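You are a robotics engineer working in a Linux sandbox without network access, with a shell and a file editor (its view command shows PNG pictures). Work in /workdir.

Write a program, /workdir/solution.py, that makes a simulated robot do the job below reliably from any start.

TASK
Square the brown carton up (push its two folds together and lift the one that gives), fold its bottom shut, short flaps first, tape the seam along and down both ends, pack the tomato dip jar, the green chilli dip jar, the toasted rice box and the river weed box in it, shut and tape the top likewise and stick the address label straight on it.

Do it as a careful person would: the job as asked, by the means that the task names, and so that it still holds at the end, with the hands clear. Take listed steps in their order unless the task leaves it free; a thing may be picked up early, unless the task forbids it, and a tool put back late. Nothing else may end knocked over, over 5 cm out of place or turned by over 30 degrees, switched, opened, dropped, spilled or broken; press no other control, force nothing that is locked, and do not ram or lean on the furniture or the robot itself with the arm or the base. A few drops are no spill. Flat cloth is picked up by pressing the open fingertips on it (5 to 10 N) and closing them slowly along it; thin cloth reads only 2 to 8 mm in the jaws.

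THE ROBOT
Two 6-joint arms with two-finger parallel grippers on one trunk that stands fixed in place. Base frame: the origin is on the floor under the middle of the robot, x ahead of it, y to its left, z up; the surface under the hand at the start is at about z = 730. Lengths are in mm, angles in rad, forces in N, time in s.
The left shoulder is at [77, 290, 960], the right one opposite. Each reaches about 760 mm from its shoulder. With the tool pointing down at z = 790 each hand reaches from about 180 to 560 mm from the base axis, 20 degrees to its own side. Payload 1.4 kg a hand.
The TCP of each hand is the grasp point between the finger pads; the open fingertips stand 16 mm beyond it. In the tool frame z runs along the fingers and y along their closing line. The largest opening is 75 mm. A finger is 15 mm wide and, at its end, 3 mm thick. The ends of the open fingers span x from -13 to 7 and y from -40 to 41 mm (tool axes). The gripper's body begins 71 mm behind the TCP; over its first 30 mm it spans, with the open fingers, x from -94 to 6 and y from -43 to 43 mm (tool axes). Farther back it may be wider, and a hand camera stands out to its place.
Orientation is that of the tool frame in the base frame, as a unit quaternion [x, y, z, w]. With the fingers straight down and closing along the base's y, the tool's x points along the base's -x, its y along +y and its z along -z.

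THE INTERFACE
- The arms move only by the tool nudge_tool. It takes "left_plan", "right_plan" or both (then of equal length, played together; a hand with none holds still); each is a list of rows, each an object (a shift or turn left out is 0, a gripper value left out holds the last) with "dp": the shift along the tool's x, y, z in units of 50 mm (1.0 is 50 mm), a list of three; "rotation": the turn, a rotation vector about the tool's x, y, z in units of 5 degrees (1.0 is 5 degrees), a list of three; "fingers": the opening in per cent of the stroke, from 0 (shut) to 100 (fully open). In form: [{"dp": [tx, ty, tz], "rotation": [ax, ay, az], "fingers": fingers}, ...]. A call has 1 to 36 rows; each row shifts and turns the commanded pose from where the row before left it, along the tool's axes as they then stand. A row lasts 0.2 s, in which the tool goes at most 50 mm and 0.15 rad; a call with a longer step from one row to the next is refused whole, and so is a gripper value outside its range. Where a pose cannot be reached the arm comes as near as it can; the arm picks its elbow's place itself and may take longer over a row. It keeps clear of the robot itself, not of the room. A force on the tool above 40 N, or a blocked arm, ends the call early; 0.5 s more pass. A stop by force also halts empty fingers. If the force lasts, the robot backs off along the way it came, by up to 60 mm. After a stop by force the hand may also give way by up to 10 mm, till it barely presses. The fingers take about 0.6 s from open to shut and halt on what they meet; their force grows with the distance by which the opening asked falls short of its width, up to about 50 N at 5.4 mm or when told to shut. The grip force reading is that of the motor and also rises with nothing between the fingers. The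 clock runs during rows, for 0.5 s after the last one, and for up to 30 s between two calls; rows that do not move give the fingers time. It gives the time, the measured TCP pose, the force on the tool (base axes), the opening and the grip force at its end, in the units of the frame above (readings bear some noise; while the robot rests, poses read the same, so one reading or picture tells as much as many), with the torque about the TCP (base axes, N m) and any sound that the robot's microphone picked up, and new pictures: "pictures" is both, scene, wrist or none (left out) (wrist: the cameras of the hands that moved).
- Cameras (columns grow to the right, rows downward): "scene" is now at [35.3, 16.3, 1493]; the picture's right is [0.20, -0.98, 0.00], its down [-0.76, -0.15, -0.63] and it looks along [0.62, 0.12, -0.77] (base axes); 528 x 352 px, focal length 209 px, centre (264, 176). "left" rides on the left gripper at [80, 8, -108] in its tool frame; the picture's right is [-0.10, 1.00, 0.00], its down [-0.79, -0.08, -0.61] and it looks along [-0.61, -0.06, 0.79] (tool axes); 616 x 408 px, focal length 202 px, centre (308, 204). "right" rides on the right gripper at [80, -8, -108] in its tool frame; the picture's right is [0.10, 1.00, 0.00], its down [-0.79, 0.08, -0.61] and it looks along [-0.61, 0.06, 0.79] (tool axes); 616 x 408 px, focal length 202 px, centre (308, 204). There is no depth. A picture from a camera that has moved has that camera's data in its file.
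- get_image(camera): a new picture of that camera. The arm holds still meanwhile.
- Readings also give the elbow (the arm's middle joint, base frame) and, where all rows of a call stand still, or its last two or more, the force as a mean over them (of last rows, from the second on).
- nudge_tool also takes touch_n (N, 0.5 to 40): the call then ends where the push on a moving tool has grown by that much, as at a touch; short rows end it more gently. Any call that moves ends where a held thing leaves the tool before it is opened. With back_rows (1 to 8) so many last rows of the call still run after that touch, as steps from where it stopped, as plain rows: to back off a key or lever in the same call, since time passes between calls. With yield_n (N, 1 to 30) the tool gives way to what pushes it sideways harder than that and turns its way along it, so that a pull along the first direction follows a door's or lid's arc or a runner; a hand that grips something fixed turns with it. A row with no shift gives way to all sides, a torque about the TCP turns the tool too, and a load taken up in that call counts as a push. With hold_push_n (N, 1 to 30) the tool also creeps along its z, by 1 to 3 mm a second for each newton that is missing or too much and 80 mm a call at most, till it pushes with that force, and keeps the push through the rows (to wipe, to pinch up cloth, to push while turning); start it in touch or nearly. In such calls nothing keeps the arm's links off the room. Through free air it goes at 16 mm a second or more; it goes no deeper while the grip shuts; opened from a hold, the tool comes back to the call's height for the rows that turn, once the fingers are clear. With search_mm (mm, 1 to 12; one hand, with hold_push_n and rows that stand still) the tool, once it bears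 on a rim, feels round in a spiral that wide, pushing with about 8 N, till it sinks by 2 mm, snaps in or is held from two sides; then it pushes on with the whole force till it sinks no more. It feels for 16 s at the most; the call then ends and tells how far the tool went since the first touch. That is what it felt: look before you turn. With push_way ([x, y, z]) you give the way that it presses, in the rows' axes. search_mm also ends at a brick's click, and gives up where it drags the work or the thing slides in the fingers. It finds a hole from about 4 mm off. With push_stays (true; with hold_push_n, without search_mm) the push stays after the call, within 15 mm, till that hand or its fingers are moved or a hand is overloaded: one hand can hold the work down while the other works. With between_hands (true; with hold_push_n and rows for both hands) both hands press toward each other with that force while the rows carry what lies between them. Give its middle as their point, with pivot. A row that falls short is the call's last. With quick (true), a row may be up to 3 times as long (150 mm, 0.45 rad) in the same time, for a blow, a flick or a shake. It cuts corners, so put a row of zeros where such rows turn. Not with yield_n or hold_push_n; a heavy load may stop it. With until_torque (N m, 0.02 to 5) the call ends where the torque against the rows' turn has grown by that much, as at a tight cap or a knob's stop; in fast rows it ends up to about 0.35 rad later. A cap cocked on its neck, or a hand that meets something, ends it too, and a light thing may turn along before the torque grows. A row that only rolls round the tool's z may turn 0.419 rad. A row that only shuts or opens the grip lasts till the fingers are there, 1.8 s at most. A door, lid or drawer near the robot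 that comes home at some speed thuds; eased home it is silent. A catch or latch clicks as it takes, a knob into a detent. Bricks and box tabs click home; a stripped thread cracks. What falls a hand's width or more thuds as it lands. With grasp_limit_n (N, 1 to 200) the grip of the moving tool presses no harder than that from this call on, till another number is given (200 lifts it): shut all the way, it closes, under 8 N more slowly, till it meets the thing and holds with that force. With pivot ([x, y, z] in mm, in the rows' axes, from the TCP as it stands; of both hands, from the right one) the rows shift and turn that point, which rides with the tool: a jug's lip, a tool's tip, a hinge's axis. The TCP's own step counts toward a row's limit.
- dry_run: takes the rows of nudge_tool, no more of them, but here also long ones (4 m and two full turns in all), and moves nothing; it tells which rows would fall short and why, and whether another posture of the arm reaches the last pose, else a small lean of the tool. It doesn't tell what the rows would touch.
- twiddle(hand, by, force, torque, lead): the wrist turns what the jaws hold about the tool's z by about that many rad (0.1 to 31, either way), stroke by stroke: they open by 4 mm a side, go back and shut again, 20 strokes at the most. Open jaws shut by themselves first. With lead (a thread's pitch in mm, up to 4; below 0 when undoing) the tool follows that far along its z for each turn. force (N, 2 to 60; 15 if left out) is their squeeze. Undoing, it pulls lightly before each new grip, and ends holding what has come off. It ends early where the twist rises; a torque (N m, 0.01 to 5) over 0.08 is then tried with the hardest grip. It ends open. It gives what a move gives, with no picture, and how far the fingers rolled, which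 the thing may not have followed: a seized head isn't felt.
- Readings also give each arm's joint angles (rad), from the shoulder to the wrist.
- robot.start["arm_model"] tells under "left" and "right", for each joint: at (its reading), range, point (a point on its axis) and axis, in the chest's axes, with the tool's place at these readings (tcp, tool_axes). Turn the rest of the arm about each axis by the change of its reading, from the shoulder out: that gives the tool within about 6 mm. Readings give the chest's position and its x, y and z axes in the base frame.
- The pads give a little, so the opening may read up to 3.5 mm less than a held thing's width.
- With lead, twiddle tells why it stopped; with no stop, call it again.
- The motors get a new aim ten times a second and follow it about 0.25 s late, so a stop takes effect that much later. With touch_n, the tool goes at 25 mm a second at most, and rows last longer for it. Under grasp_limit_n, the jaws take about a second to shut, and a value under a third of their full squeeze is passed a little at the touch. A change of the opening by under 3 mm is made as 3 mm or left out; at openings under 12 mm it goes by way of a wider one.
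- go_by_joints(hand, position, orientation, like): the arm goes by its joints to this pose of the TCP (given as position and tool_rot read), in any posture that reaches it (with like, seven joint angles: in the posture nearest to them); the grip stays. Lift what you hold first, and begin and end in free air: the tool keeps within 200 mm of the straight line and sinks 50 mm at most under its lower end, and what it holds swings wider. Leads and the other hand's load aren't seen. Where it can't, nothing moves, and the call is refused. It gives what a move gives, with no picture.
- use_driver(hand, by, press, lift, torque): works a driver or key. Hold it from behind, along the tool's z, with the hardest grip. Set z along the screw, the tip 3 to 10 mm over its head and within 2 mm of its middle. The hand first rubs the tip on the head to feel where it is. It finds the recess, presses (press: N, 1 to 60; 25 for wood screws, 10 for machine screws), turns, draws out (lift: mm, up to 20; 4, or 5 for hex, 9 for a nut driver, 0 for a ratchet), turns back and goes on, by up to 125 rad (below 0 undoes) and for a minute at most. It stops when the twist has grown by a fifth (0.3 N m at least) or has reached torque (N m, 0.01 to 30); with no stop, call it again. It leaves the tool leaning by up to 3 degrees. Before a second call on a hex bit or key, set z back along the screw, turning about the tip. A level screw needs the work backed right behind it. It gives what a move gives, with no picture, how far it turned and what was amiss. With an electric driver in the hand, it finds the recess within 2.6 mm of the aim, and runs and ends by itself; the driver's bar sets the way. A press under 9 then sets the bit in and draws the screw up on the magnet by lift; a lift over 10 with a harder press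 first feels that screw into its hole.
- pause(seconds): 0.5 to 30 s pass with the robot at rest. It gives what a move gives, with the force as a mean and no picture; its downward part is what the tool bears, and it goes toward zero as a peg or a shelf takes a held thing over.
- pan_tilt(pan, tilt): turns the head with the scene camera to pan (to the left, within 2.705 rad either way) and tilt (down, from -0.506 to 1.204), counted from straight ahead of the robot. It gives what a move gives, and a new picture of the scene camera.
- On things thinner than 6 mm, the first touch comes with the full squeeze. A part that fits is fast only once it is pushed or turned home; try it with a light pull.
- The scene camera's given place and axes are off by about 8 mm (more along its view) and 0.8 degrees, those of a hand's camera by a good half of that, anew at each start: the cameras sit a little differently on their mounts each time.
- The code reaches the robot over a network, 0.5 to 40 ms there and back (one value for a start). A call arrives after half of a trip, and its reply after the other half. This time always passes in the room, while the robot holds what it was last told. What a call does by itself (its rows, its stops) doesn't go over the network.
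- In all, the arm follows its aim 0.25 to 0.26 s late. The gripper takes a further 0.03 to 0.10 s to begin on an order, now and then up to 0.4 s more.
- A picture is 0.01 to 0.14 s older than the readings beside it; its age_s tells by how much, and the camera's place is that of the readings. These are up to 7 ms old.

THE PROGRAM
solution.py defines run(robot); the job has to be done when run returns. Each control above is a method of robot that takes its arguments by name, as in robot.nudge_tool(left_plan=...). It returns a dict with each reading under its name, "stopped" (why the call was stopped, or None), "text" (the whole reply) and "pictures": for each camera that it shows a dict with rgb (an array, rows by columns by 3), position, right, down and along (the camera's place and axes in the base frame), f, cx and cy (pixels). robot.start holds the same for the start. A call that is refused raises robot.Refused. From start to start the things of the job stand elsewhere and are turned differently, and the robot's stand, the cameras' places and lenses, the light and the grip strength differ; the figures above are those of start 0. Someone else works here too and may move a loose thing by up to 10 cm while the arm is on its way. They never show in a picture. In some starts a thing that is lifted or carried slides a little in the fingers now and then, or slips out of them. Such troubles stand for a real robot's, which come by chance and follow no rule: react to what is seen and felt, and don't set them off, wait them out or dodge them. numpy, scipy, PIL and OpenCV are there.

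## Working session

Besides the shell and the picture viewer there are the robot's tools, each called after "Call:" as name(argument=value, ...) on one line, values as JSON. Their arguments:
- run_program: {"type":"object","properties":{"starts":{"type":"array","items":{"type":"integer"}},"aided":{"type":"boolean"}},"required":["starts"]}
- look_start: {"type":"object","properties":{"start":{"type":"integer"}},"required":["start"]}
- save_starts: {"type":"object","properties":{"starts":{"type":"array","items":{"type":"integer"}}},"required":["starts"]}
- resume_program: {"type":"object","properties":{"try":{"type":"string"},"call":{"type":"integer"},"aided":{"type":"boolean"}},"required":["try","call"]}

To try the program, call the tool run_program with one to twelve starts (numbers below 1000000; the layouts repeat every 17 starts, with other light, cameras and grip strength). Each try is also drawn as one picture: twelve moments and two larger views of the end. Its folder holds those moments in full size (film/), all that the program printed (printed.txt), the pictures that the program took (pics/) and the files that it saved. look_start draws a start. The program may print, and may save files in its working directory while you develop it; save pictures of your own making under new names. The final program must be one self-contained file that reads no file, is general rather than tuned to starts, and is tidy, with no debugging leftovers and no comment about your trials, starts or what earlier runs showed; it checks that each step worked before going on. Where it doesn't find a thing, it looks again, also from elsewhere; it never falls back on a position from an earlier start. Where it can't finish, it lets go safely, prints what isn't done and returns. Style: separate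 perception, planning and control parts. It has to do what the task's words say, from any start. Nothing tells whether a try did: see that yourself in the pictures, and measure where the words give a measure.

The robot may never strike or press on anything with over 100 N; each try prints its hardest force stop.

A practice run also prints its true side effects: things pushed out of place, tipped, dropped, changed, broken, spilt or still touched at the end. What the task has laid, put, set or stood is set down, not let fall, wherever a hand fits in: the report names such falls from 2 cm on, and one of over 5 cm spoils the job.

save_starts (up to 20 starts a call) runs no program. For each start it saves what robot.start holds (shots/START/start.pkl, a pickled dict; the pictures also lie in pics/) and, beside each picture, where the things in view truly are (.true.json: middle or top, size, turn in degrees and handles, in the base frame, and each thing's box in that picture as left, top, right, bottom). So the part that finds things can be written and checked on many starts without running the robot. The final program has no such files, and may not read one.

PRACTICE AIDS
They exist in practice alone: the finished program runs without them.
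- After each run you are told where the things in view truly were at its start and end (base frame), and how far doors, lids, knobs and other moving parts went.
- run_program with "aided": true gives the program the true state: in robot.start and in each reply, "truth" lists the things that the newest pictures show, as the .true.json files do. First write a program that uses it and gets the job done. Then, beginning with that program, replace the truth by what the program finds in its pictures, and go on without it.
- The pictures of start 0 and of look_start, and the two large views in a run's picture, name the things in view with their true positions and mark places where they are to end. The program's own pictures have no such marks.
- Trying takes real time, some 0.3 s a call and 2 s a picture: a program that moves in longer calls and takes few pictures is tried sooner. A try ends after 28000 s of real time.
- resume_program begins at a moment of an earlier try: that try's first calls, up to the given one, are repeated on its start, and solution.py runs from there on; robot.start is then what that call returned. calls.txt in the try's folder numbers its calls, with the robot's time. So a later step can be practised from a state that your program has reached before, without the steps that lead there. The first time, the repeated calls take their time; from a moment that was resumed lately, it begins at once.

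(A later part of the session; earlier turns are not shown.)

```bash
cd /workdir && cat src/30_planning.py src/35_plans.py
```

```text
# ======================================================================
# Planning
# ======================================================================

def hand_balls(opening):
    """Balls (x, y, z, radius) that fill the gripper, in the tool's frame; fingertips first."""
    balls = []
    for z, xs, out, radius in ((13, (-9, 2), 1.5, 3), (4, (-14, -6, 2), 1.5, 4), (-10, (-25, -12, 0), 2, 6),
                               (-28, (-44, -24, -3), 5, 9), (-55, (-80, -57, -33, -8), 11, 14)):
        balls += [(x, side * (opening / 2 + out), z, radius) for side in (1, -1) for x in xs]
    balls += [(x, y, -84, 16) for x in (-80, -56, -32, -8) for y in (-29, 0, 29)]
    balls += [(-44, 0, z, 31) for z in (-115, -140, -170)]
    balls += [(x, 0, -118, 10) for x in (0, 25, 50)] + [(86, 0, -116, 24)]
    return np.array(balls, float)


TIP_BALLS, FINGER_BALLS = 10, 22
ARM_RADII = vec(34, 44, 36, 36, 38, 40, 58, 42, 42)


def body_balls(model, q, opening, held=None):
    """Centres and radii of the balls that fill an arm and what it holds."""
    tool, points, directions = model.links(q)
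    hand = hand_balls(opening)
    hand = hand if held is None else np.vstack([hand, held])
    centres = tool.p[..., None, :] + hand[:, :3] @ np.swapaxes(tool.R, -1, -2)
    shoulder, elbow, wrist, swivel = np.moveaxis(points[..., 1:5, :], -2, 0)
    arm = [swivel - 68 * model.chain.side * directions[..., 4, :]]
    arm += [wrist + (elbow - wrist) * part for part in (0, 0.2, 0.4, 0.6, 0.8, 1)]
    arm += [elbow + (shoulder - elbow) * part for part in (0.3, 0.6)]
    return np.concatenate([centres, np.stack(arm, -2)], -2), np.concatenate([hand[:, 3], ARM_RADII])


def joined(balls):
    """Rows of sets of balls as one set."""
    centres, radii = balls
    return centres.reshape(-1, 3), np.tile(radii, len(centres))


def distance_to(solids, centres, radii):
    """The least distance of each set of balls from some solids."""
    least = np.full(centres.shape[:-2], 200.0)
    low, high = centres.min(tuple(range(centres.ndim - 1))), centres.max(tuple(range(centres.ndim - 1)))
    for solid in solids:
        reach = np.abs(solid.pose.R) @ solid.half + 120
        if (solid.pose.p + reach > low).all() and (solid.pose.p - reach < high).all():
            least = np.minimum(least, (solid.distance(centres) - radii).min(-1))
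    return least


def distance_between(first, second):
    """The least distance between two sets of balls."""
    (a, a_radii), (b, b_radii) = first, second
    squares = (a ** 2).sum(-1)[..., None] + (b ** 2).sum(-1)[..., None, :] - 2 * a @ np.swapaxes(b, -1, -2)
    return (np.sqrt(np.maximum(squares, 0)) - a_radii[:, None] - b_radii).min((-1, -2))


class Space:
    """The room as one arm finds it.

    The whole arm keeps off the solids, and off the balls of the other arm. The first
    few balls of the fingers, and what the hand holds, may touch what is near."""
    BODY = [Solid(Pose((-20, 0, 868)), (390, 1000, 56)), Solid(Pose((0, 0, 1200)), (80, 80, 620), True)]

    def __init__(self, model, opening, solids, near=(), other=None, held=None, free_balls=TIP_BALLS):
        self.model, self.opening, self.other, self.held = model, opening, other, held
        self.solids, self.near, self.free_balls = [*self.BODY, *solids], list(near), free_balls

    def balls(self, q):
        return body_balls(self.model, q, self.opening, self.held)

    def clearance(self, q):
        centres, radii = self.balls(q)
        least = distance_to(self.solids, centres, radii)
        if self.near:
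            rest = np.r_[self.free_balls:len(hand_balls(0)), -len(ARM_RADII):0]
            least = np.minimum(least, distance_to(self.near, centres[..., rest, :], radii[rest]))
        if self.other is not None:
            least = np.minimum(least, distance_between((centres, radii), self.other) - 10)
        return least

    def passable(self, a, b, floor):
        """Whether the straight way between two postures keeps a floor of clearance. Tight parts are tried more finely."""
        count = 2 + int(np.abs((b - a) * vec(500, 500, 400, 260, 200, 110)).sum() / 22)
        q = np.linspace(a, b, count)
        clearance = self.clearance(q)
        if (clearance < floor(q)).any():
            return False
        tight = np.minimum(clearance[:-1], clearance[1:]) < 14
        q = np.linspace(q[:-1][tight], q[1:][tight], 5)[1:-1].reshape(-1, 6)
        return not tight.any() or (self.clearance(q) >= floor(q)).all()

    def route(self, start, goal):
        """Joint waypoints from start to goal through free air, with room to spare if there is any."""
        for margin, growth in ((22.0, 0.3), (18.0, 0.1)):
            try:
                return self.route_with(margin, growth, start, goal)
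            except Trouble:
                pass
        return self.route_with(6.0, 0.1, start, goal)

    def route_with(self, margin, growth, start, goal):
        """A route whose clearance grows with the distance from its ends, up to a margin."""
        ends = np.array([start, goal])
        places, slack = self.model.forward(ends), np.minimum(self.clearance(ends), margin) - 1.5

        def floor(q):
            length, angle = places.gap(self.model.forward(q)[:, None])
            return np.minimum(margin, (slack + growth * (length + 100 * angle)).min(1))

        if self.passable(start, goal, floor):
            return [goal]
        outs, ins = self.escapes(start, floor), self.escapes(goal, floor)
        ways = sorted(([start, a, b, goal] for a in outs for b in ins), key=lambda way: norm(np.diff(way, axis=0)).sum())
        for way in ways:
            if self.passable(way[1], way[2], floor):
                return self.shortened(way, floor)
        way = self.grow_trees(*[max(side, key=lambda q: self.clearance(q)) for side in (outs, ins)], floor)
        return self.shortened([start, *way, goal], floor)

    def escapes(self, q, floor):
        """A posture itself, and those that are freely reached from it by backing and rising."""
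        pose = self.model.forward(q)
        back, up = vec((0, 60, 40, 0, 60, 0, 0, 30), (70, 0, 70, 140, 140, 220, 35, 0))
        joints, margin = self.model.inverse(pose.backed(back[:, None]).moved(up[:, None] * Z))
        return [q] + [other for other in joints[margin > 0.03] if self.passable(q, other, floor)]

    def grow_trees(self, start, goal, floor):
        trees, random = [([start], [None]), ([goal], [None])], np.random.default_rng(0)
        low = np.maximum(np.minimum(start, goal) - 0.9, self.model.chain.low + 0.1)
        high = np.minimum(np.maximum(start, goal) + 0.9, self.model.chain.high - 0.1)

        def extend(tree, target, step):
            nodes, parents = tree
            i = int(np.argmin(norm(np.array(nodes) - target)))
            q = nodes[i] + (target - nodes[i]) * min(1, step / (norm(target - nodes[i]) + 1e-9))
            if not self.passable(nodes[i], q, floor):
                return False
            nodes.append(q)
            parents.append(i)
            return True

        def branch(tree):
            i, way = len(tree[0]) - 1, []
            while i is not None:
                way.append(tree[0][i])
                i = tree[1][i]
            return way

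        for n in range(600):
            one, other = trees[n % 2], trees[1 - n % 2]
            target = random.uniform(low, high)
            if n % 4 < 2:
                target = np.clip(random.normal(one[0][random.integers(len(one[0]))], 0.25), low, high)
            if extend(one, target, 0.4) and extend(other, one[0][-1], 9):
                return branch(trees[0])[::-1] + branch(trees[1])[1:]
        raise Trouble("no free way for the arm was found")

    def shortened(self, way, floor):
        short, i = [], 0
        while i < len(way) - 1:
            i = next(j for j in range(len(way) - 1, i, -1) if j == i + 1 or self.passable(way[i], way[j], floor))
            short.append(way[i])
        return short


class Demand:
    """Rows of tool poses that an arm has to reach, with so much room (mm) and so much play (rad)."""

    def __init__(self, space, poses, room=15.0, play=0.25):
        self.space, self.room = space, room
        self.q, margin = space.model.inverse(Pose.stack(poses, 1))
        self.suppleness = np.minimum(margin.min(1) / play, 1)
        self.suppleness[np.abs(np.diff(self.q, axis=1)).max((1, 2), initial=0) > 2.0] = -1

    def roominess(self, rows):
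        return self.space.clearance(self.q[rows]).min(1) / self.room

    def merits(self):
        """How well each row is met: 1 at best, and not above 0 if it is not."""
        merit, reached = self.suppleness.copy(), np.nonzero(self.suppleness > 0)[0]
        for rows in np.split(reached, range(0, len(reached), 200))[1:]:
            merit[rows] = np.minimum(merit[rows], self.roominess(rows))
        return merit


def ranked(demands, cost, count=1):
    """The best few rows that meet all demands, each with its score: 1 at best, less its cost."""
    merit = np.min([demand.suppleness for demand in demands], 0)
    cost = np.broadcast_to(cost, merit.shape)
    order = np.nonzero((merit > 0) & np.isfinite(cost))[0]
    order, best = order[np.argsort((cost - merit)[order], kind="stable")], []
    for first in range(0, len(order), 60):
        rows = order[first:first + 60]
        if len(best) == count and (merit - cost)[rows[0]] <= best[-1][1]:
            break
        for demand in demands:
            if len(rows):
                merit[rows] = np.minimum(merit[rows], demand.roominess(rows))
                rows = rows[merit[rows] > 0]
        best = sorted(best + list(zip(rows, (merit - cost)[rows])), key=lambda pair: -pair[1])[:count]
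    return best


def best_of(options, what):
    """The rest of the option whose first item, its score, is the highest."""
    if not options:
        raise Trouble(f"no way was found to {what}")
    return max(options, key=lambda option: option[0])[1:]


def choose(what, demands, cost):
    return best_of([(score, row) for row, score in ranked(demands, cost)], what)[0]


class Touch:
    """A fingertip on a point of a thing. The point is in the thing's frame, the tool's R in the room's."""

    def __init__(self, point, R, tip):
        self.point, self.R, self.tip = point, R, tip

    def pose(self, frame, shift=0):
        return tip_pose(frame(self.point) + shift, self.R, self.tip)


class Hold:
    """A grip on a thing: the tool's pose in the thing's frame, and the opening and the length of the way in."""

    def __init__(self, arm, pose, opening, way_in):
        self.arm, self.pose, self.opening, self.way_in = arm, pose, opening, way_in

    def hover(self, frame):
        return (frame * self.pose).backed(self.way_in)

    def settled(self, part):
        """The grip after the thing has turned some part of the way to lie flush between the pads."""
        closing = self.pose.R[:, 1]
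        turn = cross(closing, unit(closing * (1, 1, 0)))
        return Pose(self.pose.p, exp_rot(part * turn) @ self.pose.R)


class Folds:
    """Both hands at the lying carton's left (-1) and right (1) fold. Places are along and above its flat frame."""
    HOOK = 22.0

    def __init__(self, frame, arms, pitches, height):
        self.frame, self.heights = frame, {-1: None, 1: height}
        self.arms, self.pitches = dict(zip((-1, 1), arms)), dict(zip((-1, 1), pitches))

    @staticmethod
    def hook(shear):
        """Where one finger lies on the half open carton while the other one is behind its upper right fold."""
        return vec(-21, 7) + Carton.WIDTH * vec(cos(shear), sin(shear))

    def leg(self, side, place, push=None):
        leg = Planner.fold_tool(self.frame, side, self.pitches[side], *place, self.heights[side])
        leg.push = None if push is None else self.frame.R @ push
        return leg

    def legs(self, left, right, left_push=None, right_push=None):
        return {self.arms[-1]: self.leg(-1, left, left_push), self.arms[1]: self.leg(1, right, right_push)}

    def tips(self):
        return np.array([self.frame.local(arm.pose(self.leg(side, (0, 0)).at))[::2] for side, arm in self.arms.items()])


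def aims(arm, point, pitches, swings=range(-45, 46, 15), rolls=range(-120, 121, 20)):
    """Orientations of a tool near a point, counted from the plane that the arm works in."""
    pitch, swing, roll = grid(pitches, swings, rolls)
    return down(heading(point - arm.model.chain.base), pitch) @ rx(swing) @ rz(roll)


def slipperiness(R, way):
    """A cost for pushing along a way with so much lean that the fingers' smooth edges touch, and not their pads."""
    x, _, z = np.moveaxis(apply(np.swapaxes(R, -1, -2), way), -1, 0)
    return 4 * np.maximum(0, -0.05 - x) + 6 * np.maximum(0, x - z + 0.3)


def slide(start, goal, part, haste=1.0):
    """Poses part of the way along the table from a start to goals. Haste lets the shift outrun the turn."""
    turn = wrap(heading(goal.R[..., 0]) - heading(start.R[:, 0]))
    return Pose(start.p + (goal.p - start.p) * np.minimum(1, part * haste)[..., None], rz(part * turn) @ start.R)


class Planner:
    """Chooses places for things, and ways for the hands that are within reach and free."""
    PARKS = {"left": Pose((230, 430, 1000), down(20, 20)), "right": Pose((130, -560, 1000), down(-70, 20))}

    def __init__(self, world, left, right):
        self.world, self.left, self.right = world, left, right

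    def other(self, arm):
        return self.left if arm is self.right else self.right

    def space(self, arm, opening=None, put=(), touch=(), skip=(), other="as it is", **options):
        """An arm's room, with some things put elsewhere, some to be touched and some left out."""
        things = {**self.world.things, **{thing.name: thing for thing in put}}
        left_out = [*skip, *[thing.name for thing in touch]]
        return Space(arm.model, arm.opening if opening is None else opening,
                     [solid for name, thing in things.items() if name not in left_out for solid in thing.solids()],
                     [solid for thing in touch for solid in thing.solids()],
                     self.other(arm).balls() if isinstance(other, str) else other, arm.held, **options)

    def retreat(self, arm):
        """The pose to which a hand best draws back from whatever it may be touching."""
        back, up = grid((0, 40, 80), (0, 40, 80, 140))
        ends, space = arm.goal.backed(back[:, None]).moved(up[:, None] * Z), self.space(arm)
        q, margin = arm.model.inverse(Pose.stack([arm.goal.moved(part * (ends.p - arm.goal.p)) for part in (0.2, 0.5, 1)], 1))
        return ends[np.argmax(np.minimum(space.clearance(q), 25).sum(1) - (back + up) / 50 - 1000 * (margin.min(1) < 0))]

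    def lookouts(self, arm, point, count, distances, room, side=None):
        """Postures from which a hand's camera sees a point, if need be from one side, as unlike each other as can be."""
        random, n = np.random.default_rng(0), 1500 + 400 * count
        slant = np.column_stack([random.uniform(-1.3, 0.4, n), random.uniform(-1.3, 1.3, n), np.ones(n)])
< truncated lines 317-431 >
... 50.0), [good.gap(rooms, goals.inverse() * good.pose) for good in goods]
        for part in np.linspace(0.125, 1, 8):
            frames = slide(start, goals, part, haste)
            room = np.minimum(room, distance(fixed, frames[:, None](outline)).min(1) - min(15, 100 * part - 15))
            gaps = [np.minimum(gap, good.gap(rooms[:1], frames.inverse() * good.pose)) for gap, good in zip(gaps, goods)]
        inset = self.world.table.inset(goals[:, None](vec((-200, -50, 0), (200, -50, 0)))).min(1)
        length, angle = start.gap(goals)
        cost = length / 600 + angle / 4 + pitch / 60 + np.abs(yaw + 90) / 200 + haste / 100
        cost += np.maximum(0, -room) / 10 + np.maximum(0, 20 - inset) / 25
        cost += sum(0.3 * (gap < 0) + np.clip(8 - gap, 0, 8) / 80 for gap in gaps)
        demands = self.fold_demands(goals, (pitch, 0 * pitch), ["carton", *[good.name for good in goods]])
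        for demand in demands:
            demand.room = 18
        row = choose("square the carton", demands, np.where(self.flap_room(goals) > 8, cost, np.inf))
        return goals[row], haste[row]

    def carton_drag(self, start, goal):
        """A fingertip of each hand on the flat carton, to drag it from one flat frame to another."""
        frames = [slide(start, goal, np.array(part)) for part in (0, 0.5, 1)]
        carton, best = self.world["carton"], []
        points = np.column_stack(grid(range(-140, 141, 35), (-80, -40, 0, 40, 80), (8,)))
        places = np.array([frame(points) for frame in frames])
        points, places = (array[..., self.world.table.inset(places).min(0) > 20, :] for array in (points, places))
        first, second = (index.astype(int) for index in grid(range(len(points)), range(len(points))))
        reach = [norm((places - arm.model.chain.base)[..., :2]).max(0) for arm in (self.left, self.right)]
        cost = np.abs(norm(points[first] - points[second]) - 190) + 0.5 * norm(points[first] + points[second])
        cost += 0.5 * np.maximum(0, reach[0][first] - 480) + 0.5 * np.maximum(0, reach[1][second] - 480)
        cost += np.maximum(0, 140 - (places[:, first, 1] - places[:, second, 1]).min(0))
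        for i in np.argsort(cost)[:6]:
            room = {"touch": [World.TOP], "skip": [carton.name], "free_balls": FINGER_BALLS}
            for right, merit in self.press(self.right, points[second[i]], frames, self.space(self.right, 0, other=None, **room)):
                balls = self.right.balls([right.pose(frame) for frame in frames[:1] + frames], 0)
                for left, score in self.press(self.left, points[first[i]], frames, self.space(self.left, 0, other=balls, **room)):
                    best.append((min(merit, score) - cost[i] / 300, {self.left: left, self.right: right}))
        return best_of(best, "drag the carton")[0]

    # ---------------------------------------------------------------- holding the carton by a flap

    @staticmethod
    def flap_grips(along, slant, flip, depth=53.0):
        """Tool poses in a flap's frame, with the fingers astride it and pointing at its hinge but for a slant."""
        return Pose(np.stack(np.broadcast_arrays(along, depth, 0.0), -1), rz(slant) @ axes(-Y, X) @ rz(flip))

    @staticmethod
    def upending(carton, end, goal, part):
        """The carton on its way from lying to standing with an end up.

        Its lowest edge is carried to its place and set down while the carton hangs in balance; then it rolls over that edge."""
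        sign, carried = Carton.ENDS[end], min(1, part / 0.6)
        upper = np.sign(carton.pose.R[2, 2])
        edge = vec(0, sign * (TABLE - goal.p[2]), -upper * Carton.HALF[2])
        turn = wrap(heading(goal.R[:, 0]) - heading(carton.pose.R[:, 0]))
        R = rz(turn * carried) @ carton.pose.R @ rx(90 * sign * upper * part)
        point = carton.pose(edge) + (goal(edge) - carton.pose(edge)) * carried + 15 * sin(180 * carried) * Z
        return Pose(point, R) * Pose(-edge)

    def stopovers(self, place):
        """Free places for the standing carton round the work place, the nearest first."""
        x, y, yaw = grid((-80, -40, -20, 0, 40), (-60, -25, 0, 25, 60), (-70, 0, 25, 50))
        places = Pose(place.p + np.column_stack([x, y, 0 * x]), rz(yaw) @ place.R)
        foot = places[:, None](np.column_stack(grid((-108, -54, 0, 54, 108), (-78, 0, 78), (20,))))
        leaning = places[:, None](np.column_stack(grid((-108, -54, 0, 54, 108), (-115, -78, 0, 78), (50,))))
        room = np.minimum(distance(self.world.solids("table", "carton"), np.hstack([foot, leaning])).min(1) - 10,
                          self.world.table.inset(foot).min(1) - 2)
        order = np.argsort(np.hypot(x, y) + np.abs(yaw))
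        return [places[i] for i in order if room[i] > 0]

    def upend(self, end, place):
        """The way to take the lying carton by its upper long flap and stand it with that end up.

        It is the wall, the hold in the flap's frame, the flap's bend at the start, and the goal."""
        carton, options = self.world["carton"], []
        wall = max(("front", "back"), key=lambda name: carton.flap(name, end, 0).p[2])
        along, slant, flip, bend = grid(range(-45, 46, 15), range(-70, 71, 10), (0, 180), (-12, -20, -28, -35))
        bend, grips = np.minimum(bend, carton.flaps[wall, end]), self.flap_grips(along, slant, flip)
        entry = Pose((carton.flap(wall, end) * grips).p, (carton.flap(wall, end, bend) * grips).R)
        for arm in (self.left, self.right):
            demand = Demand(self.space(arm, 70, other=None), [entry.backed(back) for back in (55, 25, 0)], 8, 0.15)
            cost = -bend / 150 + np.abs(along) / 300 + np.abs(slant) / 500
            found = [(row, score) for row, score in ranked([demand], cost, 500) if score + cost[row] > 0.25]
            rows, merit = np.array([row for row, _ in found], int), np.array([score for _, score in found])
            for k, stop in enumerate(self.stopovers(place) * bool(found)):
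                goal = carton.standing(stop, end)
                way = [carton.at(self.upending(carton, end, goal, part)).flap(wall, end, bend[rows] * max(0, 1 - 3 * part))
                       * grips[rows] for part in (0, 0.15, 0.3, 0.6, 0.8)]
                final = carton.at(goal).flap(wall, end, 0) * grips[rows]
                demand = Demand(self.space(arm, 26, skip=[carton.name], other=None), way + [final, final.backed(60)], 12, 0.15)
                options += [(score - 0.3 * (k > 0) - k / 200, wall, Hold(arm, grips[rows[i]], 70, 55), bend[rows[i]], goal)
                            for i, score in ranked([demand], -merit)]
        return best_of(options, "stand the carton up")

    PINCH, PINCH_AT = 5.0, vec(0, -21, -38)
    TIPPING = ((0, 0, 0), (20, 5, 0), (39, 10, 0), (50, 0, 10), (50, 25, 0), (58, 55, 0), (66, 80, 0), (78, 95, 0), (90, 100, -3))

    def tipping(self, carton):
        """The poses through which the upturned carton goes from standing to lying on its far wall.

        It turns between two fingertips: first by its weight, as it is lifted, and then on its far edge, as it is lowered.
        A step is its angle, the fingertips' way from the robot, and its height over the table."""
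        angle, away, height = vec(*self.TIPPING).T
        R, place = carton.pose.R @ rx(-angle), self.place_of(carton)
        depth = apply(R, self.PINCH_AT - (0, 123.5, Carton.HALF[2]))[:, 2]
        axis = carton.pose(self.PINCH_AT) * (1, 1, 0) + np.outer(away, place.R[:, 1]) + np.outer(TABLE + depth + height, Z)
        return Pose(axis, R) * Pose(-self.PINCH_AT)

    def pinch(self, at, frames):
        """A fingertip of each hand on an end wall of the carton, which goes through some poses."""
        carton, touches, half = self.world["carton"], {}, len(frames.p) // 2
        for arm, side in ((self.right, 1), (self.left, -1)):
            point, way = at + side * Carton.HALF[0] * X, -side * carton.pose.R[:, 0]
            R = aims(arm, carton.pose(point), range(0, 81, 8), range(-48, 49, 8), range(-120, 121, 10))
            R = R[apply(np.swapaxes(R, 1, 2), way)[:, 0] > 0.08]
            touch = Touch(point, R, foremost(R, way))
            demands = [Demand(self.space(arm, 0, touch=[carton.at(frames[i])], other=None),
                              [touch.pose(frames[i], back * side * frames[i].R[:, 0]) for back in (0, 35 * (i <= 0))], 8, 0.2)
                       for i in (0, half // 2, half, 3 * half // 2, -1)]
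            leading = [arm.model.leading(touch.pose(frames[i]), self.PINCH * way, touch.tip) for i in (0, half, -1)]
            demands.append(Demand(Space(arm.model, 0, []), leading, 5, 0.08))
            row = choose("pinch the carton", demands, leading[0].gap(touch.pose(frames[0]))[0] / 200 + slipperiness(R, way))
            touches[arm] = Touch(point, R[row], touch.tip[row])
        return touches

    def shift(self, end, goal):
        """The wall and the hold by which to carry the carton by a flap of an end to a goal."""
        carton, options = self.world["carton"], []
        along, slant, flip = grid((-30, 0, 30), range(-70, 71, 10), (0, 180))
        grips = self.flap_grips(along, slant, flip)
        for wall in Carton.HINGE:
            way = [carton.at(carton.pose.towards(goal, part)).flap(wall, end) * grips for part in (0, 0.5, 1)]
            for arm in (self.left, self.right) * bool(abs(carton.flaps[wall, end]) < 25):
                demands = [Demand(self.space(arm, 40, other=None), [way[0].backed(55), way[0]], 8),
                           Demand(self.space(arm, 40, skip=[carton.name], other=None),
                                  [pose.moved(20 * Z) for pose in way] + [way[-1].backed(55)])]
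                options += [(score - 0.1 * (wall in ("left", "right")), wall, Hold(arm, grips[row], 40, 55))
                            for row, score in ranked(demands, np.abs(along) / 200 + np.abs(slant) / 500)]
        return best_of(options, "carry the carton")

    # ---------------------------------------------------------------- the goods

    @staticmethod
    def good_grips(good):
        """Tool poses in a good's frame, and what each costs."""
        height = 2 * good.shape[0].half[2]
        if isinstance(good, Jar):
            yaw, pitch, along, lean = grid(range(0, 360, 15), (-30, -20, -10, 0, 15, 30, 45, 55, 62), (0,), (0,))
        else:
            yaw, pitch, along, lean = grid((90, 270), (-30, -20, -10, 0, 15, 30, 40, 48, 55), (-24, -12, 0, 12, 24),
                                           (-24, -12, 0, 12, 24))
        place = np.stack([0 * yaw, along, height - 4 + 0 * yaw], -1)
        return Pose(place, ry(lean) @ down(yaw, pitch)), np.abs(pitch) / 150 + np.abs(along) / 120 + np.abs(lean) / 30

    @staticmethod
    def openings(good):
        """The openings with which a hand may come at a good, each with its cost."""
        return (75, 0), (2 * good.shape[0].half[0] + 14, 0.1)

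    def pick_demand(self, good, arm, poses, opening):
        space = self.space(arm, opening, touch=[World.TOP], skip=[good.name], other=None)
        return Demand(space, [poses.backed(70), poses.backed(35), poses, poses.moved(30 * Z)], 10, 0.2)

    def picks(self, good, arm, count):
        """The best few holds of a hand on a good, each with its score."""
        grips, cost = self.good_grips(good)
        poses, found = good.pose * grips, []
        for opening, penalty in self.openings(good):
            lowest = poses.p[:, 2] + 16 * poses.R[:, 2, 2] - opening / 2 * np.abs(poses.R[:, 2, 1]) - TABLE
            found += [(Hold(arm, grips[row], opening, 70), score) for row, score in
                      ranked([self.pick_demand(good, arm, poses, opening)], np.where(lowest > 3, cost + penalty, np.inf), count)]
        return sorted(found, key=lambda pair: -pair[1])[:count]

    def free_spots(self, good, rooms, better_not):
        """Poses on the table for a good, clear of all else and of some rooms, and what each costs."""
        table = self.world.table
        x, y, turn = grid(np.arange(34 - table.half[0], 120, 15), np.arange(table.half[1] - 34, -table.half[1], -15),
                          range(-90, 91, 30))
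        spots = Pose(table.pose(np.column_stack([x, y, 0 * x])), rz(turn) @ good.pose.R)
        gap = np.minimum(good.gap(self.world.solids("table", good.name), spots) - 8, good.gap(rooms, spots) - 4)
        keep = (gap > 0) & (table.inset(spots[:, None](good.shape[0].vertices())).min(1) > 8)
        spots, gap = spots[keep], gap[keep]
        cost = norm(spots.p - good.pose.p) / 800 + np.maximum(0, 15 - gap) / 60 + np.abs(turn[keep]) / 900
        return spots, cost + 0.8 * (good.gap(better_not, spots) < 4)

    def move_away(self, good, rooms, better_not=()):
        """A hold on a good and a pose for it outside some rooms, or None if no hand can take it there."""
        return self.carry(good, *self.free_spots(good, rooms, better_not))

    def carry(self, good, spots, costs):
        """The best hold on a good and the best of some poses to take it to, or None."""
        best = []
        for arm in (self.left, self.right):
            for hold, merit in self.picks(good, arm, 5):
                poses = spots * hold.settled(0.5)
                space = self.space(arm, min(hold.opening, 64), touch=[World.TOP], skip=[good.name], other=None)
                demand = Demand(space, [poses.moved(30 * Z), poses, poses.backed(60)], 12, 0.3)
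                best += [(score + merit, hold, spots[row]) for row, score in ranked([demand], costs)]
        return max(best, key=lambda option: option[0])[1:] if best else None

    def pulls(self, packet):
        """Ways to drag a box nearer that is too far away to be gripped: a score, a hand, its touch, and the goal."""
        dx, dy = grid(range(-120, 121, 20), range(-120, 121, 20))
        shifts, solids, options = np.column_stack([dx, dy, 0 * dx]), self.world.solids("table", packet.name), []
        gap = np.min([packet.gap(solids, packet.pose.moved(part * shifts)) - 12 * part for part in (0.25, 0.5, 0.75, 1)], 0)
        shifts = shifts[(gap > min(0, packet.gap(solids)) - 3) & (np.hypot(dx, dy) > 30)
                        & (self.world.table.inset(packet.pose.p + shifts) > 50)]
        for arm in (self.left, self.right):
            reach = norm((packet.pose.p + shifts - arm.model.chain.base)[:, :2])
            nearer = np.nonzero(reach < norm((packet.pose.p - arm.model.chain.base)[:2]) - 25)[0]
            for i in nearer[np.argsort(reach[nearer])[:4]]:
                point = packet.pose.local(packet.pose.p - 6 * unit(shifts[i])) + 2 * packet.shape[0].half[2] * Z
                goal, space = packet.pose.moved(shifts[i]), self.space(arm, 0, touch=[packet], other=None)
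                options += [(score - reach[i] / 100, arm, touch, goal)
                            for touch, score in self.press(arm, point, [packet.pose, goal], space)]
        return options
```

```bash
cd /workdir && cat src/25_finding.py src/45_eyes.py src/38_packing.py src/64_packing.py
```

```text
# ======================================================================
# Perception: finding the table and the things on it
# ======================================================================

class Table:
    """The green table and what bounds it. Its x points to the wall, its y to the left."""

    def __init__(self, view):
        x, y = np.meshgrid(np.arange(0, 1250, 4.0), np.arange(-1000, 700, 4.0), indexing="ij")
        points = np.stack([x, y, 0 * x + TABLE], -1)
        pixels = view.project(points)[0]
        green, white = (view.sample(view.likeness(paint), pixels, 0) > 0.5 for paint in ("table", "white"))
        green = cv2.morphologyEx(green.astype(np.uint8), cv2.MORPH_OPEN, np.ones((3, 3)))
        labels = cv2.connectedComponents(cv2.dilate(green, np.ones((7, 7))))[1] * green
        if not green.any():
            raise Trouble("the table is not in sight")
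        top = points[labels == np.argmax(np.bincount(labels[labels > 0])), :2]
        middle, size, angle = cv2.minAreaRect(np.float32(top))
        yaw = wrap(angle + 90 * (size[0] > size[1]), 180)
        self.pose, self.half = on_table(*middle, yaw), vec(min(size), max(size)) / 2
        if not (200 < self.half[0] and self.half[1] < 600):
            raise Trouble("the table is not wholly in sight")
        self.leaflet = self.find_leaflet(self.pose.local(points), white)

    def find_leaflet(self, local, white):
        """The pose of the foot of the instruction sheet that leans at the back, and its width."""
        white = white & (np.abs(local[..., :2]) < self.half - 10).all(-1)
        labels = cv2.connectedComponents(cv2.morphologyEx(white.astype(np.uint8), cv2.MORPH_CLOSE, np.ones((3, 3))))[1]
        blobs = [local[labels == k] for k in range(1, labels.max() + 1)]
        sheet = max(blobs, key=lambda blob: np.ptp(blob[:, 1]), default=np.zeros((1, 3)))
        if np.ptp(sheet[:, 1]) < 250:
            return self.pose * Pose((self.half[0] - 200, 0, 0)), 2 * self.half[1]
        front = np.percentile(sheet[:, 0], 1)
        foot = sheet[sheet[:, 0] < front + 35, 1]
        return self.pose * Pose((front, (foot.min() + foot.max()) / 2, 0)), np.ptp(foot)

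    def inset(self, points):
        """How far points lie within the table's edges."""
        return (self.half - np.abs(self.pose.local(points)[..., :2])).min(-1)

    def in_use(self, point):
        """Whether a point lies over the table and not behind the leaflet's foot."""
        local, span = self.leaflet[0].local(point), self.leaflet[1]
        return self.inset(point) > -15 and (local[0] < 30 or abs(local[1]) > span / 2)

    def solids(self):
        """The wall, the leaflet, and room for whatever stands on the table to the left."""
        (depth, width), (foot, span) = self.half, self.leaflet
        return [Solid(self.pose * Pose((depth + 100, 0, 300)), (200, 2400, 800)),
                Solid(foot * Pose(vec(0, 0, 0), ry(26)) * Pose((30, 0, 150)), (64, span + 10, 304)),
                Solid(self.pose * Pose((0, width + 335, 0)), (2 * depth, 600, 80)),
                Solid(self.pose * Pose((130, width + 580, 0)), (2 * depth - 200, 600, 440))]


def silhouette(view, bodies):
    mask = np.zeros(view.rgb.shape[:2], np.uint8)
    for body in bodies:
        hull = cv2.convexHull(np.int32(np.clip(16 * (view.project(body)[0] - 0.5), -1e6, 1e6)))
        cv2.fillConvexPoly(mask, hull, 1, shift=4)
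    return mask > 0


def patches(view, paint, gap):
    """The convex outlines of a paint's patches; parts that are under gap pixels apart count as one."""
    painted = cv2.morphologyEx(np.uint8(view.likeness(paint) > 0.5), cv2.MORPH_OPEN, np.ones((2, 2)), anchor=(0, 0))
    labels = cv2.connectedComponents(cv2.dilate(painted, np.ones((gap, gap))))[1]
    return [cv2.convexHull(cv2.findNonZero(np.uint8(labels[window] == k) & painted[window])
                           + (window[1].start, window[0].start))
            for k, window in enumerate(find_objects(labels), 1)]


def search(view, thing, allowed):
    """Seek a thing anywhere on the table, resting as it did. Returns the best fit, or None."""
    bodies = thing.bodies()
    anchor = (np.vstack(bodies) if isinstance(thing, Carton) else bodies[0]).mean(0)
    area = cv2.contourArea(cv2.convexHull(np.float32(np.vstack(bodies)[:, :2])))
    labels, places, guesses = np.zeros(view.rgb.shape[:2], np.int32), [], []
    for outline in patches(view, thing.paints[0], 1 + int(thing.PRINT * view.f / (view.pose.p[2] - anchor[2] + 60))):
        moments = cv2.moments(outline)
        if moments["m00"] > 10:
            place = view.at_height(vec(moments["m10"], moments["m01"]) / moments["m00"] + 0.5, anchor[2])
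            if 0.12 < moments["m00"] * (norm(place - view.pose.p) / view.f) ** 2 / area < 8 and allowed(place):
                places.append(place)
                cv2.fillConvexPoly(labels, outline, len(places))
    sizes = np.bincount(labels.ravel())
    for place in places:
        for turn in thing.turns:
            mask = silhouette(view, [(body - anchor) @ rz(turn).T + place for body in bodies])
            touched = np.unique(labels[mask])
            overlap = (mask & (labels > 0)).sum() / (mask.sum() + sizes[touched[touched > 0]].sum() + 1)
            guesses.append((overlap, thing.pose.turned(rz(turn), anchor).moved(place - anchor)))
    guesses.sort(key=lambda guess: -guess[0])
    fits = [Fit([view], thing.at(pose), leeway(15, 12), 30 if area > 2e4 else 14)
            for overlap, pose in guesses[:4] if overlap > max(0.15, 0.7 * guesses[0][0])]
    fits = [fit for fit in fits if fit.quality > 0.45 and fit.count > 7 and allowed(fit.thing.pose.p)]
    return max(fits, key=lambda fit: fit.quality, default=None)


def right_way_round(view, carton):
    """The flat carton, turned so that the slits between its flaps lie where they are seen."""
    def darkness(guess):
        x, y = np.meshgrid(np.arange(33, 58, 2.0), [-110, -95, -80, -65, 65, 80, 95, 110])
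        points = guess.pose(np.stack([x, y, 0 * x + 10 - Carton.HALF[2]], -1))
        level = view.sample(view.colours()[..., 0], view.project(points)[0])
        return np.nanmedian(1 - level.min(1) / level.max(1))
    other = carton.at(carton.pose.turned(rz(180), carton.pose((Carton.WIDTH / 2, 0, 0))))
    return max((carton, other), key=darkness)


class World:
    """What is known of the room: the table, the things by their names, and the goods on the carton's floor."""
    TOP = Thing("table", [block((100, 1600), (-1200, 1200), (-200, 0))])

    def __init__(self):
        self.table, self.things, self.packed = None, {"table": self.TOP}, []

    def __getitem__(self, name):
        return self.things[name]

    def put(self, thing):
        self.things[thing.name] = thing
        return thing

    def pack(self, good):
        del self.things[good.name]
        self.packed.append(good.at(self["carton"].floor().inverse() * good.pose))

    def set_table(self, table):
        self.table = table
        self.put(Thing("surroundings", table.solids()).at(Pose()))

    def solids(self, *without):
        return [solid for name, thing in self.things.items() if name not in without for solid in thing.solids()]

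    def goods(self):
        """The goods that are still on the table."""
        return [self.things[good.name] for good in GOODS if good.name in self.things]


class Eyes:
    """Takes pictures and keeps the world up to date with them."""
    HEAD = ((-0.25, 0.95), (0.3, 0.85), (-0.8, 1.0))

    def __init__(self, rig, world):
        self.rig, self.world = rig, world

    def screened(self, views, name):
        for view in views:
            view.screens = self.world.solids("table", "surroundings", "label feeder", name)
        return views

    def allowed(self, name):
        """A test for places at which a thing of that name may be."""
        others = self.world.solids("table", "surroundings", "carton", name)
        return lambda point: self.world.table.in_use(point) and (
            name == "address label" or distance(others, vec(*point[:2], TABLE + 20)) > 0)

    def search(self, view, thing):
        fit = search(self.screened([view], thing.name)[0], thing, self.allowed(thing.name))
        return fit and fit.thing

    def fit(self, views, thing, spread=leeway(10, 6), reach=20):
        """The thing near where it is thought to be, or None."""
        fit = Fit(self.screened(views, thing.name), thing, spread, reach)
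        return fit if fit.quality > 0.6 and fit.count > 10 else None

    def find(self, thing, *arms, spread=leeway(10, 6)):
        """A thing as some hands' cameras and the scene camera show it now, or None."""
        views = [self.rig.look(arm.name) for arm in arms]
        fit = self.fit(views, thing, spread) if views and not isinstance(thing, Carton) else None
        if fit is None or fit.count < 25:
            views.append(self.rig.look("scene"))
            fit = self.fit(views, thing, spread)
        if fit is None and isinstance(thing, Carton):
            fit = self.fit(views, thing, leeway(30, 6), 50)
            fit = fit and self.fit(views, fit.thing, spread)
        for view in views[::-1] * (fit is None):
            guess = self.search(view, thing)
            fit = guess and self.fit(views, guess, spread)
            if fit:
                break
        if fit and isinstance(thing, Carton) and (better := misjudged_flaps(views, fit.thing)):
            fit = self.fit(views, fit.thing.folded(better), spread) or fit
        return fit and self.world.put(fit.thing)

    def refresh(self):
        """Note which of the loose things that the scene camera sees have been moved."""
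        view = self.rig.look("scene")
        for name in ("tape gun", *[good.name for good in GOODS]):
            if name in self.world.things and not self.fit([view], self.world[name], leeway(3, 3), 8):
                self.world.put(self.search(view, self.world[name]) or self.world[name])

    def find_among(self, guesses):
        """The carton in that one of some states, the likeliest first, which the scene camera bears out best. Or None."""
        view, found = self.screened([self.rig.look("scene")], "carton")[0], []
        for rank, guess in enumerate(guesses):
            fits = [self.fit([view], start, Carton.LOOSE) for start in (guess, self.search(view, guess)) if start]
            found += [(fit.quality - 0.02 * rank, fit.thing) for fit in fits if fit]
        return self.world.put(best_of(found, "see the carton")[0]) if found else None

    def check_grip(self, arm):
        """See how a thing has slid in the fingers. Tells whether it was seen there."""
        thing, hold = arm.holds
        if arm.lost_hold:
            raise Trouble(f"the {thing.name} slipped out of the fingers")
        arm.held = None
        views = [self.rig.look(arm.name), self.rig.look("scene")]
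        expected = Gripped(thing, hold.pose, arm.pose)
        fit = self.fit(views, expected, thing.SLIP, 14) or self.fit(views[:1], expected, thing.SLIP, 14)
        arm.take(thing.at((fit.thing if fit else expected).pose), hold)
        return fit is not None

    def taped_share(self, camera, end, side):
        """The part of an end's seam (side 0), or of its tail on the right (-1) or the left (1) wall, that shows tape.

        Tape is less blue than the card beside it, in any light."""
        view = self.rig.look(camera)
        fit = self.fit([view], self.world["carton"], leeway(4, 2), 10)
        seam = (fit.thing if fit else self.world["carton"]).seam(end)
        x, y, z = grid([side * Carton.HALF[0]], (-12, 12), range(-12, -37, -8)) if side else grid(range(-90, 91, 10), (-12, 12), [0])
        track, beside = seam(np.column_stack([x, y, z])), seam(np.column_stack([x, 4 * y, z]))
        seen, warmth = view.sees(track) & view.sees(beside), -np.diff(view.chroma())[..., 0]
        if seen.mean() < 0.5:
            raise Trouble("the tape could not be seen")
        track, beside = (view.sample(warmth, view.project(points[seen])[0]) for points in (track, beside))
        return np.mean(track - np.median(beside) > 0.17)

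    def find_table(self):
        """Find the table and what can be seen on it. Returns the picture."""
        for pan, tilt in self.HEAD:
            self.rig.call("pan_tilt", pan=pan, tilt=tilt)
            view = self.rig.look("scene")
            try:
                self.world.set_table(Table(view))
            except Trouble:
                continue
            for kind in (Carton(), Gun(), Label(), *GOODS):
                self.discover(view, kind)
            return view
        raise Trouble("the table was not found")

    def discover(self, view, kind):
        thing = self.search(view, kind)
        if isinstance(thing, Carton):
            thing = right_way_round(view, thing)
            thing.turns = range(-45, 46, 9)
        if isinstance(thing, Label):
            thing = thing.at(thing.pose * Pose(R=rz(180 * (thing.pose.R[:, 1] @ self.world.table.pose.R[:, 0] < 0))))
            self.world.put(thing.feeder())
        return thing and self.world.put(thing)

    def calibrate(self, first, views):
        """Calibrate with the things that stayed put from a first scene picture to now. False if the carton did not."""
        last, things = self.rig.look("scene"), []
        for name in ("carton", "tape gun", "address label", *[good.name for good in GOODS]):
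            fits = [name in self.world.things and self.fit([view], self.world[name]) for view in (first, last)]
            if all(fits) and np.all(np.less(fits[0].thing.pose.gap(fits[1].thing.pose), (4, 0.1))):
                things.append(self.world[name])
            elif name == "carton":
                return False
        views, before = [first, *views], first.pose
        first.screens = []
        if len(self.rig.calibration.fit(views, things[:1], 18)) < 0.6 * len(views):
            return False
        for thing in things[1:]:
            thing.pose = Pose(first.at_height(first.project(thing.pose.p, before)[0], thing.pose.p[2]), thing.pose.R)
        for doubt in (5, 2):
            self.rig.calibration.fit(views, things, doubt)
        if "address label" in self.world.things:
            self.world.put(self.world["address label"].feeder())
        for arm in self.rig.arms.values():
            arm.q_goal = arm.model.true_joints(arm.q_command)
        return True


class PackingPlanner(TapingPlanner):
    """Plans how the right hand puts the goods into the carton. They keep to the left, out of the right flap's sweep.

    The hand is nearly as long as the carton: its body has to pass the right flap's edge, and later its camera the left one's.
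    So a slot is a place on the floor, and the places over which the good is lowered at first and at last."""
    SLOTS = {"tomato dip jar": ((-77, 46), (-67, 40), (-67, 40)), "green chilli dip jar": ((-77, -28), (-67, -24), (-67, -24)),
             "toasted rice box": ((0, 44), (-16, 39), (2, 40)), "river weed box": ((0, -17), (-16, -17), (2, -17))}
    DESCENT = ((195, 20), (140, 12), (100, 4), (75, 0), (65, 0), (35, 0), (8, 0))

    def way_in(self, good, goal):
        """A good's poses from over the carton down to its goal, which is in the frame of the carton's floor.

        High up, the hand cannot point straight down, so the good leans toward the robot at first."""
        floor, (slot, first, last) = self.world["carton"].floor(), vec(*self.SLOTS[good.name])
        return [floor * Pose(goal.p + (*((first if height > 70 else last) - slot), height), rx(lean) @ goal.R)
                for height, lean in self.DESCENT] + [floor * goal]

    def packing_grips(self, good):
        """The grip that fits best into the carton, in each of a good's like turns, and the good's goal with each.

        The hand tilts to lift its camera over the left flap, and leans away from the long wall. The other flaps give a little."""
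        carton = self.world["carton"].folded({(wall, "top"): 0 for wall in Carton.HINGE})
        (x, y), (half_width, _, half_height), jar = self.SLOTS[good.name][0], good.shape[0].half, isinstance(good, Jar)
        tilt, lean, yaw = grid((3, 6, 9, 12, 15), range(-8, 13, 4), range(-30, 31, 10) if jar else (0,))
        grips = Pose(np.tile((0, 0 if jar else 6, 2 * half_height - 1), (len(tilt), 1)), down(90, -tilt))
        goals = Pose(np.column_stack([0 * lean + x, 0 * lean + y, half_width * np.abs(sin(lean))]), rx(np.sign(y) * lean) @ rz(yaw - 90))
        giving = carton.folded({(wall, "top"): -9 for wall in ("front", "right", "back")})
        space = self.space(self.right, 45, skip=[carton.name, good.name], other=None)
        space.solids += [panel.placed(carton.pose) for (_, end), panel in giving.panels().items() if end != "bottom"]
        space.solids += [solid.placed(carton.floor()) for packed in self.world.packed for solid in packed.solids()]
        way = [pose * grips for pose in self.way_in(good, goals)]
        wrist = Space(self.right.model, 45, [], carton.solids(), free_balls=len(hand_balls(0)))
        demands = [Demand(space, way[:-1], 16, 0.15), Demand(space, way[-1:], 3, 0.15), Demand(wrist, way[-1:], 20, 0.15)]
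        row = choose(f"pack the {good.name}", demands, np.abs(lean) / 100 + tilt / 200)
        turns = Pose(R=rz(np.arange(0, 360, 20 if jar else 180)))
        return turns * grips[row], goals[row] * turns.inverse()

    def packing(self, good):
        """The hold and the goal for a good, or None if it cannot be taken in that way where it is."""
        grips, goals = self.packing_grips(good)
        options = [(score, Hold(self.right, grips[row], opening, 70), goals[row]) for opening, penalty in self.openings(good)
                   for row, score in ranked([self.pick_demand(good, self.right, good.pose * grips, opening)], penalty)
                   if score > 0.15]
        return best_of(options, "take a good") if options else None

    def staging(self, good):
        """A hold on a good, and a pose on the table from which the right hand can pack it. None if there is none."""
        grips, _ = self.packing_grips(good)
        spots, costs = self.free_spots(good, (), ())
        near = norm((spots.p - self.right.model.chain.base)[:, :2]) < 510
        poses = spots[near][:, None] * grips
        demand = self.pick_demand(good, self.right, Pose(poses.p.reshape(-1, 3), poses.R.reshape(-1, 3, 3)), self.openings(good)[1][0])
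        merit = demand.merits().reshape(-1, len(grips.p)).max(1)
        return self.carry(good, spots[near], np.where(merit > 0.5, costs[near] - 1.5 * merit, np.inf))

    # ---------------------------------------------------------------- packing

    def pack(self, name):
        """Put a good into the carton, by way of a place nearer to the right hand if it cannot take it where it is."""
        self.keep_in_place("top")
        for _ in range(6):
            good = self.world[name]
            if self.carton.contains(good):
                return self.world.pack(good)
            fetched = self.fetch(good, self.plan.packing)
            if fetched:
                self.put_in(*fetched)
            elif not (self.carry(good, self.plan.staging) or self.get_at(good, self.plan.work_room(self.place))):
                break
        raise Trouble(f"the {name} is not in the carton")

    def put_in(self, arm, goal):
        """Lower the good that a hand holds to its goal on the carton's floor, and look at it there."""
        good, hold = arm.holds
        self.go(arm, self.plan.way_in(good, goal)[0] * hold.pose)
        self.rig.settle(arm)
        self.eyes.check_grip(arm)
        floor = self.locate(self.carton, arm, spread=Carton.LOOSE).floor()
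        way = [pose * hold.pose for pose in self.plan.way_in(good, goal)]
        self.move(arm, way[0])
        for pose in way[1:-1]:
            if arm.lag[2] < -14:
                raise Trouble(f"something is in the way of the {good.name}")
            self.rig.settle(arm, within=2, tries=1)
            self.move(arm, pose, speed=70)
        self.move(arm, way[-1].moved(4 * Z), speed=30)
        arm.unload()
        self.move(arm, Go())
        if arm.lost_hold:
            raise Trouble(f"the {good.name} slipped out of the fingers")
        self.rig.grip(arm, good.GIRTH + 10)
        arm.holds = arm.held = None
        self.move(arm, [way[-1].moved(30 * Z), *way[2::-1]], speed=110)
        self.eyes.find(self.world.put(good.at(floor * Pose(goal.p * (1, 1, 0), rz(heading(goal.R[:, 0]))))), arm)
```

```bash
cd /workdir && sed -n 98,216p src/35_plans.py | head -5 >/dev/null; sed -n 88,205p src/35_plans.py
```

```text
                     [solid for thing in touch for solid in thing.solids()],
                     self.other(arm).balls() if isinstance(other, str) else other, arm.held, **options)

    def retreat(self, arm):
        """The pose to which a hand best draws back from whatever it may be touching."""
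        back, up = grid((0, 40, 80), (0, 40, 80, 140))
        ends, space = arm.goal.backed(back[:, None]).moved(up[:, None] * Z), self.space(arm)
        q, margin = arm.model.inverse(Pose.stack([arm.goal.moved(part * (ends.p - arm.goal.p)) for part in (0.2, 0.5, 1)], 1))
        return ends[np.argmax(np.minimum(space.clearance(q), 25).sum(1) - (back + up) / 50 - 1000 * (margin.min(1) < 0))]

    def lookouts(self, arm, point, count, distances, room, side=None):
        """Postures from which a hand's camera sees a point, if need be from one side, as unlike each other as can be."""
        random, n = np.random.default_rng(0), 1500 + 400 * count
        slant = np.column_stack([random.uniform(-1.3, 0.4, n), random.uniform(-1.3, 1.3, n), np.ones(n)])
        slant = slant if side is None else side + Z + random.uniform(-0.8, 0.8, (n, 1)) * cross(side, Z)
        eye = point + unit(slant) * random.uniform(*distances, (n, 1))
        R = axes(point - eye, vec(1, 0.01, 0.02)) @ rz(random.uniform(0, 360, n)) @ rx(-random.uniform(10, 28, n))
        R = R if side is None else R @ ry(random.uniform(-30, 30, n))
        demand = Demand(self.space(arm), [Pose(eye, R) * arm.model.mount().inverse()], room, 0.15)
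        merits = demand.merits()
        q = demand.q[merits >= (1 if merits.max() >= 1 else 0.4), 0]
        if not len(q):
            return []
        weights = vec(1.5, 1.5, 1.5, 1, 1, 0.6)
        picks = [np.argmin(norm((q - (arm.q_goal if count == 1 else q.mean(0))) * weights))]
        while len(picks) < count:
            picks.append(np.argmax(norm((q[:, None] - q[picks]) * weights).min(1)))
        return list(q[picks])

    def press(self, arm, point, frames, space):
        """A shut fingertip that presses down on a point of a thing, in each of the thing's frames."""
        R = aims(arm, frames[0](point), range(0, 81, 10))
        touch = Touch(point, R, foremost(R, -Z))
        poses = [touch.pose(frames[0], 30 * Z)] + [touch.pose(frame) for frame in frames]
        cost = 0.8 * (1 + R[:, 2, 2]) + slipperiness(R, -Z)
        return [(Touch(point, R[row], touch.tip[row]), score) for row, score in ranked([Demand(space, poses, 10)], cost)]

    # ---------------------------------------------------------------- places for the carton

    def work_place(self):
        """Where the carton stands for the work: x runs along it to the right, y away from the robot."""
        x, y, yaw = grid(range(470, 541, 5), range(-200, -99, 5), (-47, -50, -53, -56))
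        places = on_table(x, y, yaw)[:, None]
        foot = places(np.column_stack(grid((-108, 0, 108), (-78, 78), (20,))))
        sweep = places(np.column_stack(grid((-118, 0, 118), (-90, 40, 125), (20,))))
        fixed = self.world.solids("table", "carton", *[good.name for good in GOODS])
        cost = np.hypot(1.5 * (x - 487), y + 130) + np.abs(yaw + 50) * 4
        cost += 4 * np.maximum(0, 15 - self.world.table.inset(foot).min(1))
        cost += 2 * np.maximum(0, 20 - distance(fixed, sweep).min(1))
        return places[np.argmin(cost), 0]

    @staticmethod
    def place_of(carton):
        return on_table(*carton.pose.p[:2], heading(carton.pose.R[:, 0]))

    def work_room(self, place):
        """The room that goods have to leave free for the standing carton, and for taking up the gun."""
        return [block((-128, 128), (-100, 150), (0, 200)).placed(place),
                block((-230, 130), (-150, 130), (0, 200)).placed(self.world["tape gun"].pose), *self.far_room(place)]

    @staticmethod
    def far_room(place):
        """The room in which goods would be out of reach behind the standing carton."""
        return [block((545, 900), (-700, -10), (TABLE, TABLE + 200)), block((-128, 128), (90, 170), (0, 200)).placed(place)]

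    @staticmethod
    def flat_frame(carton_pose):
        """The frame on the table under the flat carton's middle."""
        return on_table(*carton_pose(75 * X)[:2], heading(carton_pose.R[:, 0]))

    FOLD_HEIGHTS, FOLD_LEANS = {-1: 3.0, 1: 9.6}, {-1: 30, 1: 24}
    FOLD_WAYS = {-1: ((-192, 30), (-192, 3), (-180, 3), (-205, 25), (-280, 100)),
                 1: ((192, 30), (192, 9), (165, 105), (-5, 165), (-115, 105))}

    @staticmethod
    def fold_tool(frame, side, pitch, x, z, height=None):
        """A waypoint with a fingertip's corner before the left (-1) or the right (1) fold.

        The hand leans, and is so far open that the corner is at that height while the other finger is on the table."""
        R = rx(pitch) @ rz(-6 * side) @ ry(side * Planner.FOLD_LEANS[side]) @ axes(-Z, -Y)
        opening = np.max((height or Planner.FOLD_HEIGHTS[side]) / np.abs(R[..., 2, 1])) - 6
        opening *= opening > 3
        corner = vec(6.5, side * (opening / 2 + 3), 16)
        return Go(frame * tip_pose(vec(x, -10, z), R, corner), opening, at=corner)

    def squaring_room(self):
        """The room that the carton and the hands need while it is squared, in the flat frame."""
        legs = [self.fold_tool(Pose(), side, pitch, *place)
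                for side, way in self.FOLD_WAYS.items() for place in way for pitch in (0, 8)]
        balls = np.vstack([Cloud(hand_balls(leg.opening) + (0, 0, 0, 10)).placed(leg.to).balls for leg in legs])
        return [block((-188, 188), (-131, 131), (0, 200)), block((-250, 0), (-131, 131), (60, 200)),
                Cloud(balls[balls[:, 2] - balls[:, 3] < 80])]

    @staticmethod
    def swept_room(start, goal, haste):
        """The room that the flat carton sweeps on its way."""
        return [block((-188, 188), (-131, 131), (0, 200)).placed(slide(start, goal, np.array(part), haste))
                for part in np.linspace(0.1, 1, 10)]

    def fold_demands(self, frames, pitches, skip):
        return [Demand(self.space(arm, 8 + 8 * side, touch=[World.TOP], skip=skip, other=None, free_balls=FINGER_BALLS),
                       [self.fold_tool(frames, side, pitch, *place).to for place in self.FOLD_WAYS[side]], 10, 0.15)
                for arm, side, pitch in zip((self.left, self.right), (-1, 1), pitches)]

    @staticmethod
    def flap_room(frame):
        """How much farther from the robot the carton lies than a hand needs to get at its near flaps."""
        return frame.p[..., 0] - 414 - (heading(frame.R[..., 0]) + 90)

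    def fold_pitches(self, frame):
        """How far each hand pitches forward to square the carton where it lies, or None if it cannot."""
        pitch_left, pitch_right = grid((0, 8, 16), (0, 8, 16))
        demands = self.fold_demands(frame, (pitch_left, pitch_right), ["carton"])
        if self.flap_room(frame) > 0 and self.world.table.inset(frame(vec((-200, -30, 0), (200, -30, 0)))).min() > 0:
            for row, score in ranked(demands, (pitch_left + pitch_right) / 100):
                if score > 0.25:
                    return pitch_left[row], pitch_right[row]
        return None
```

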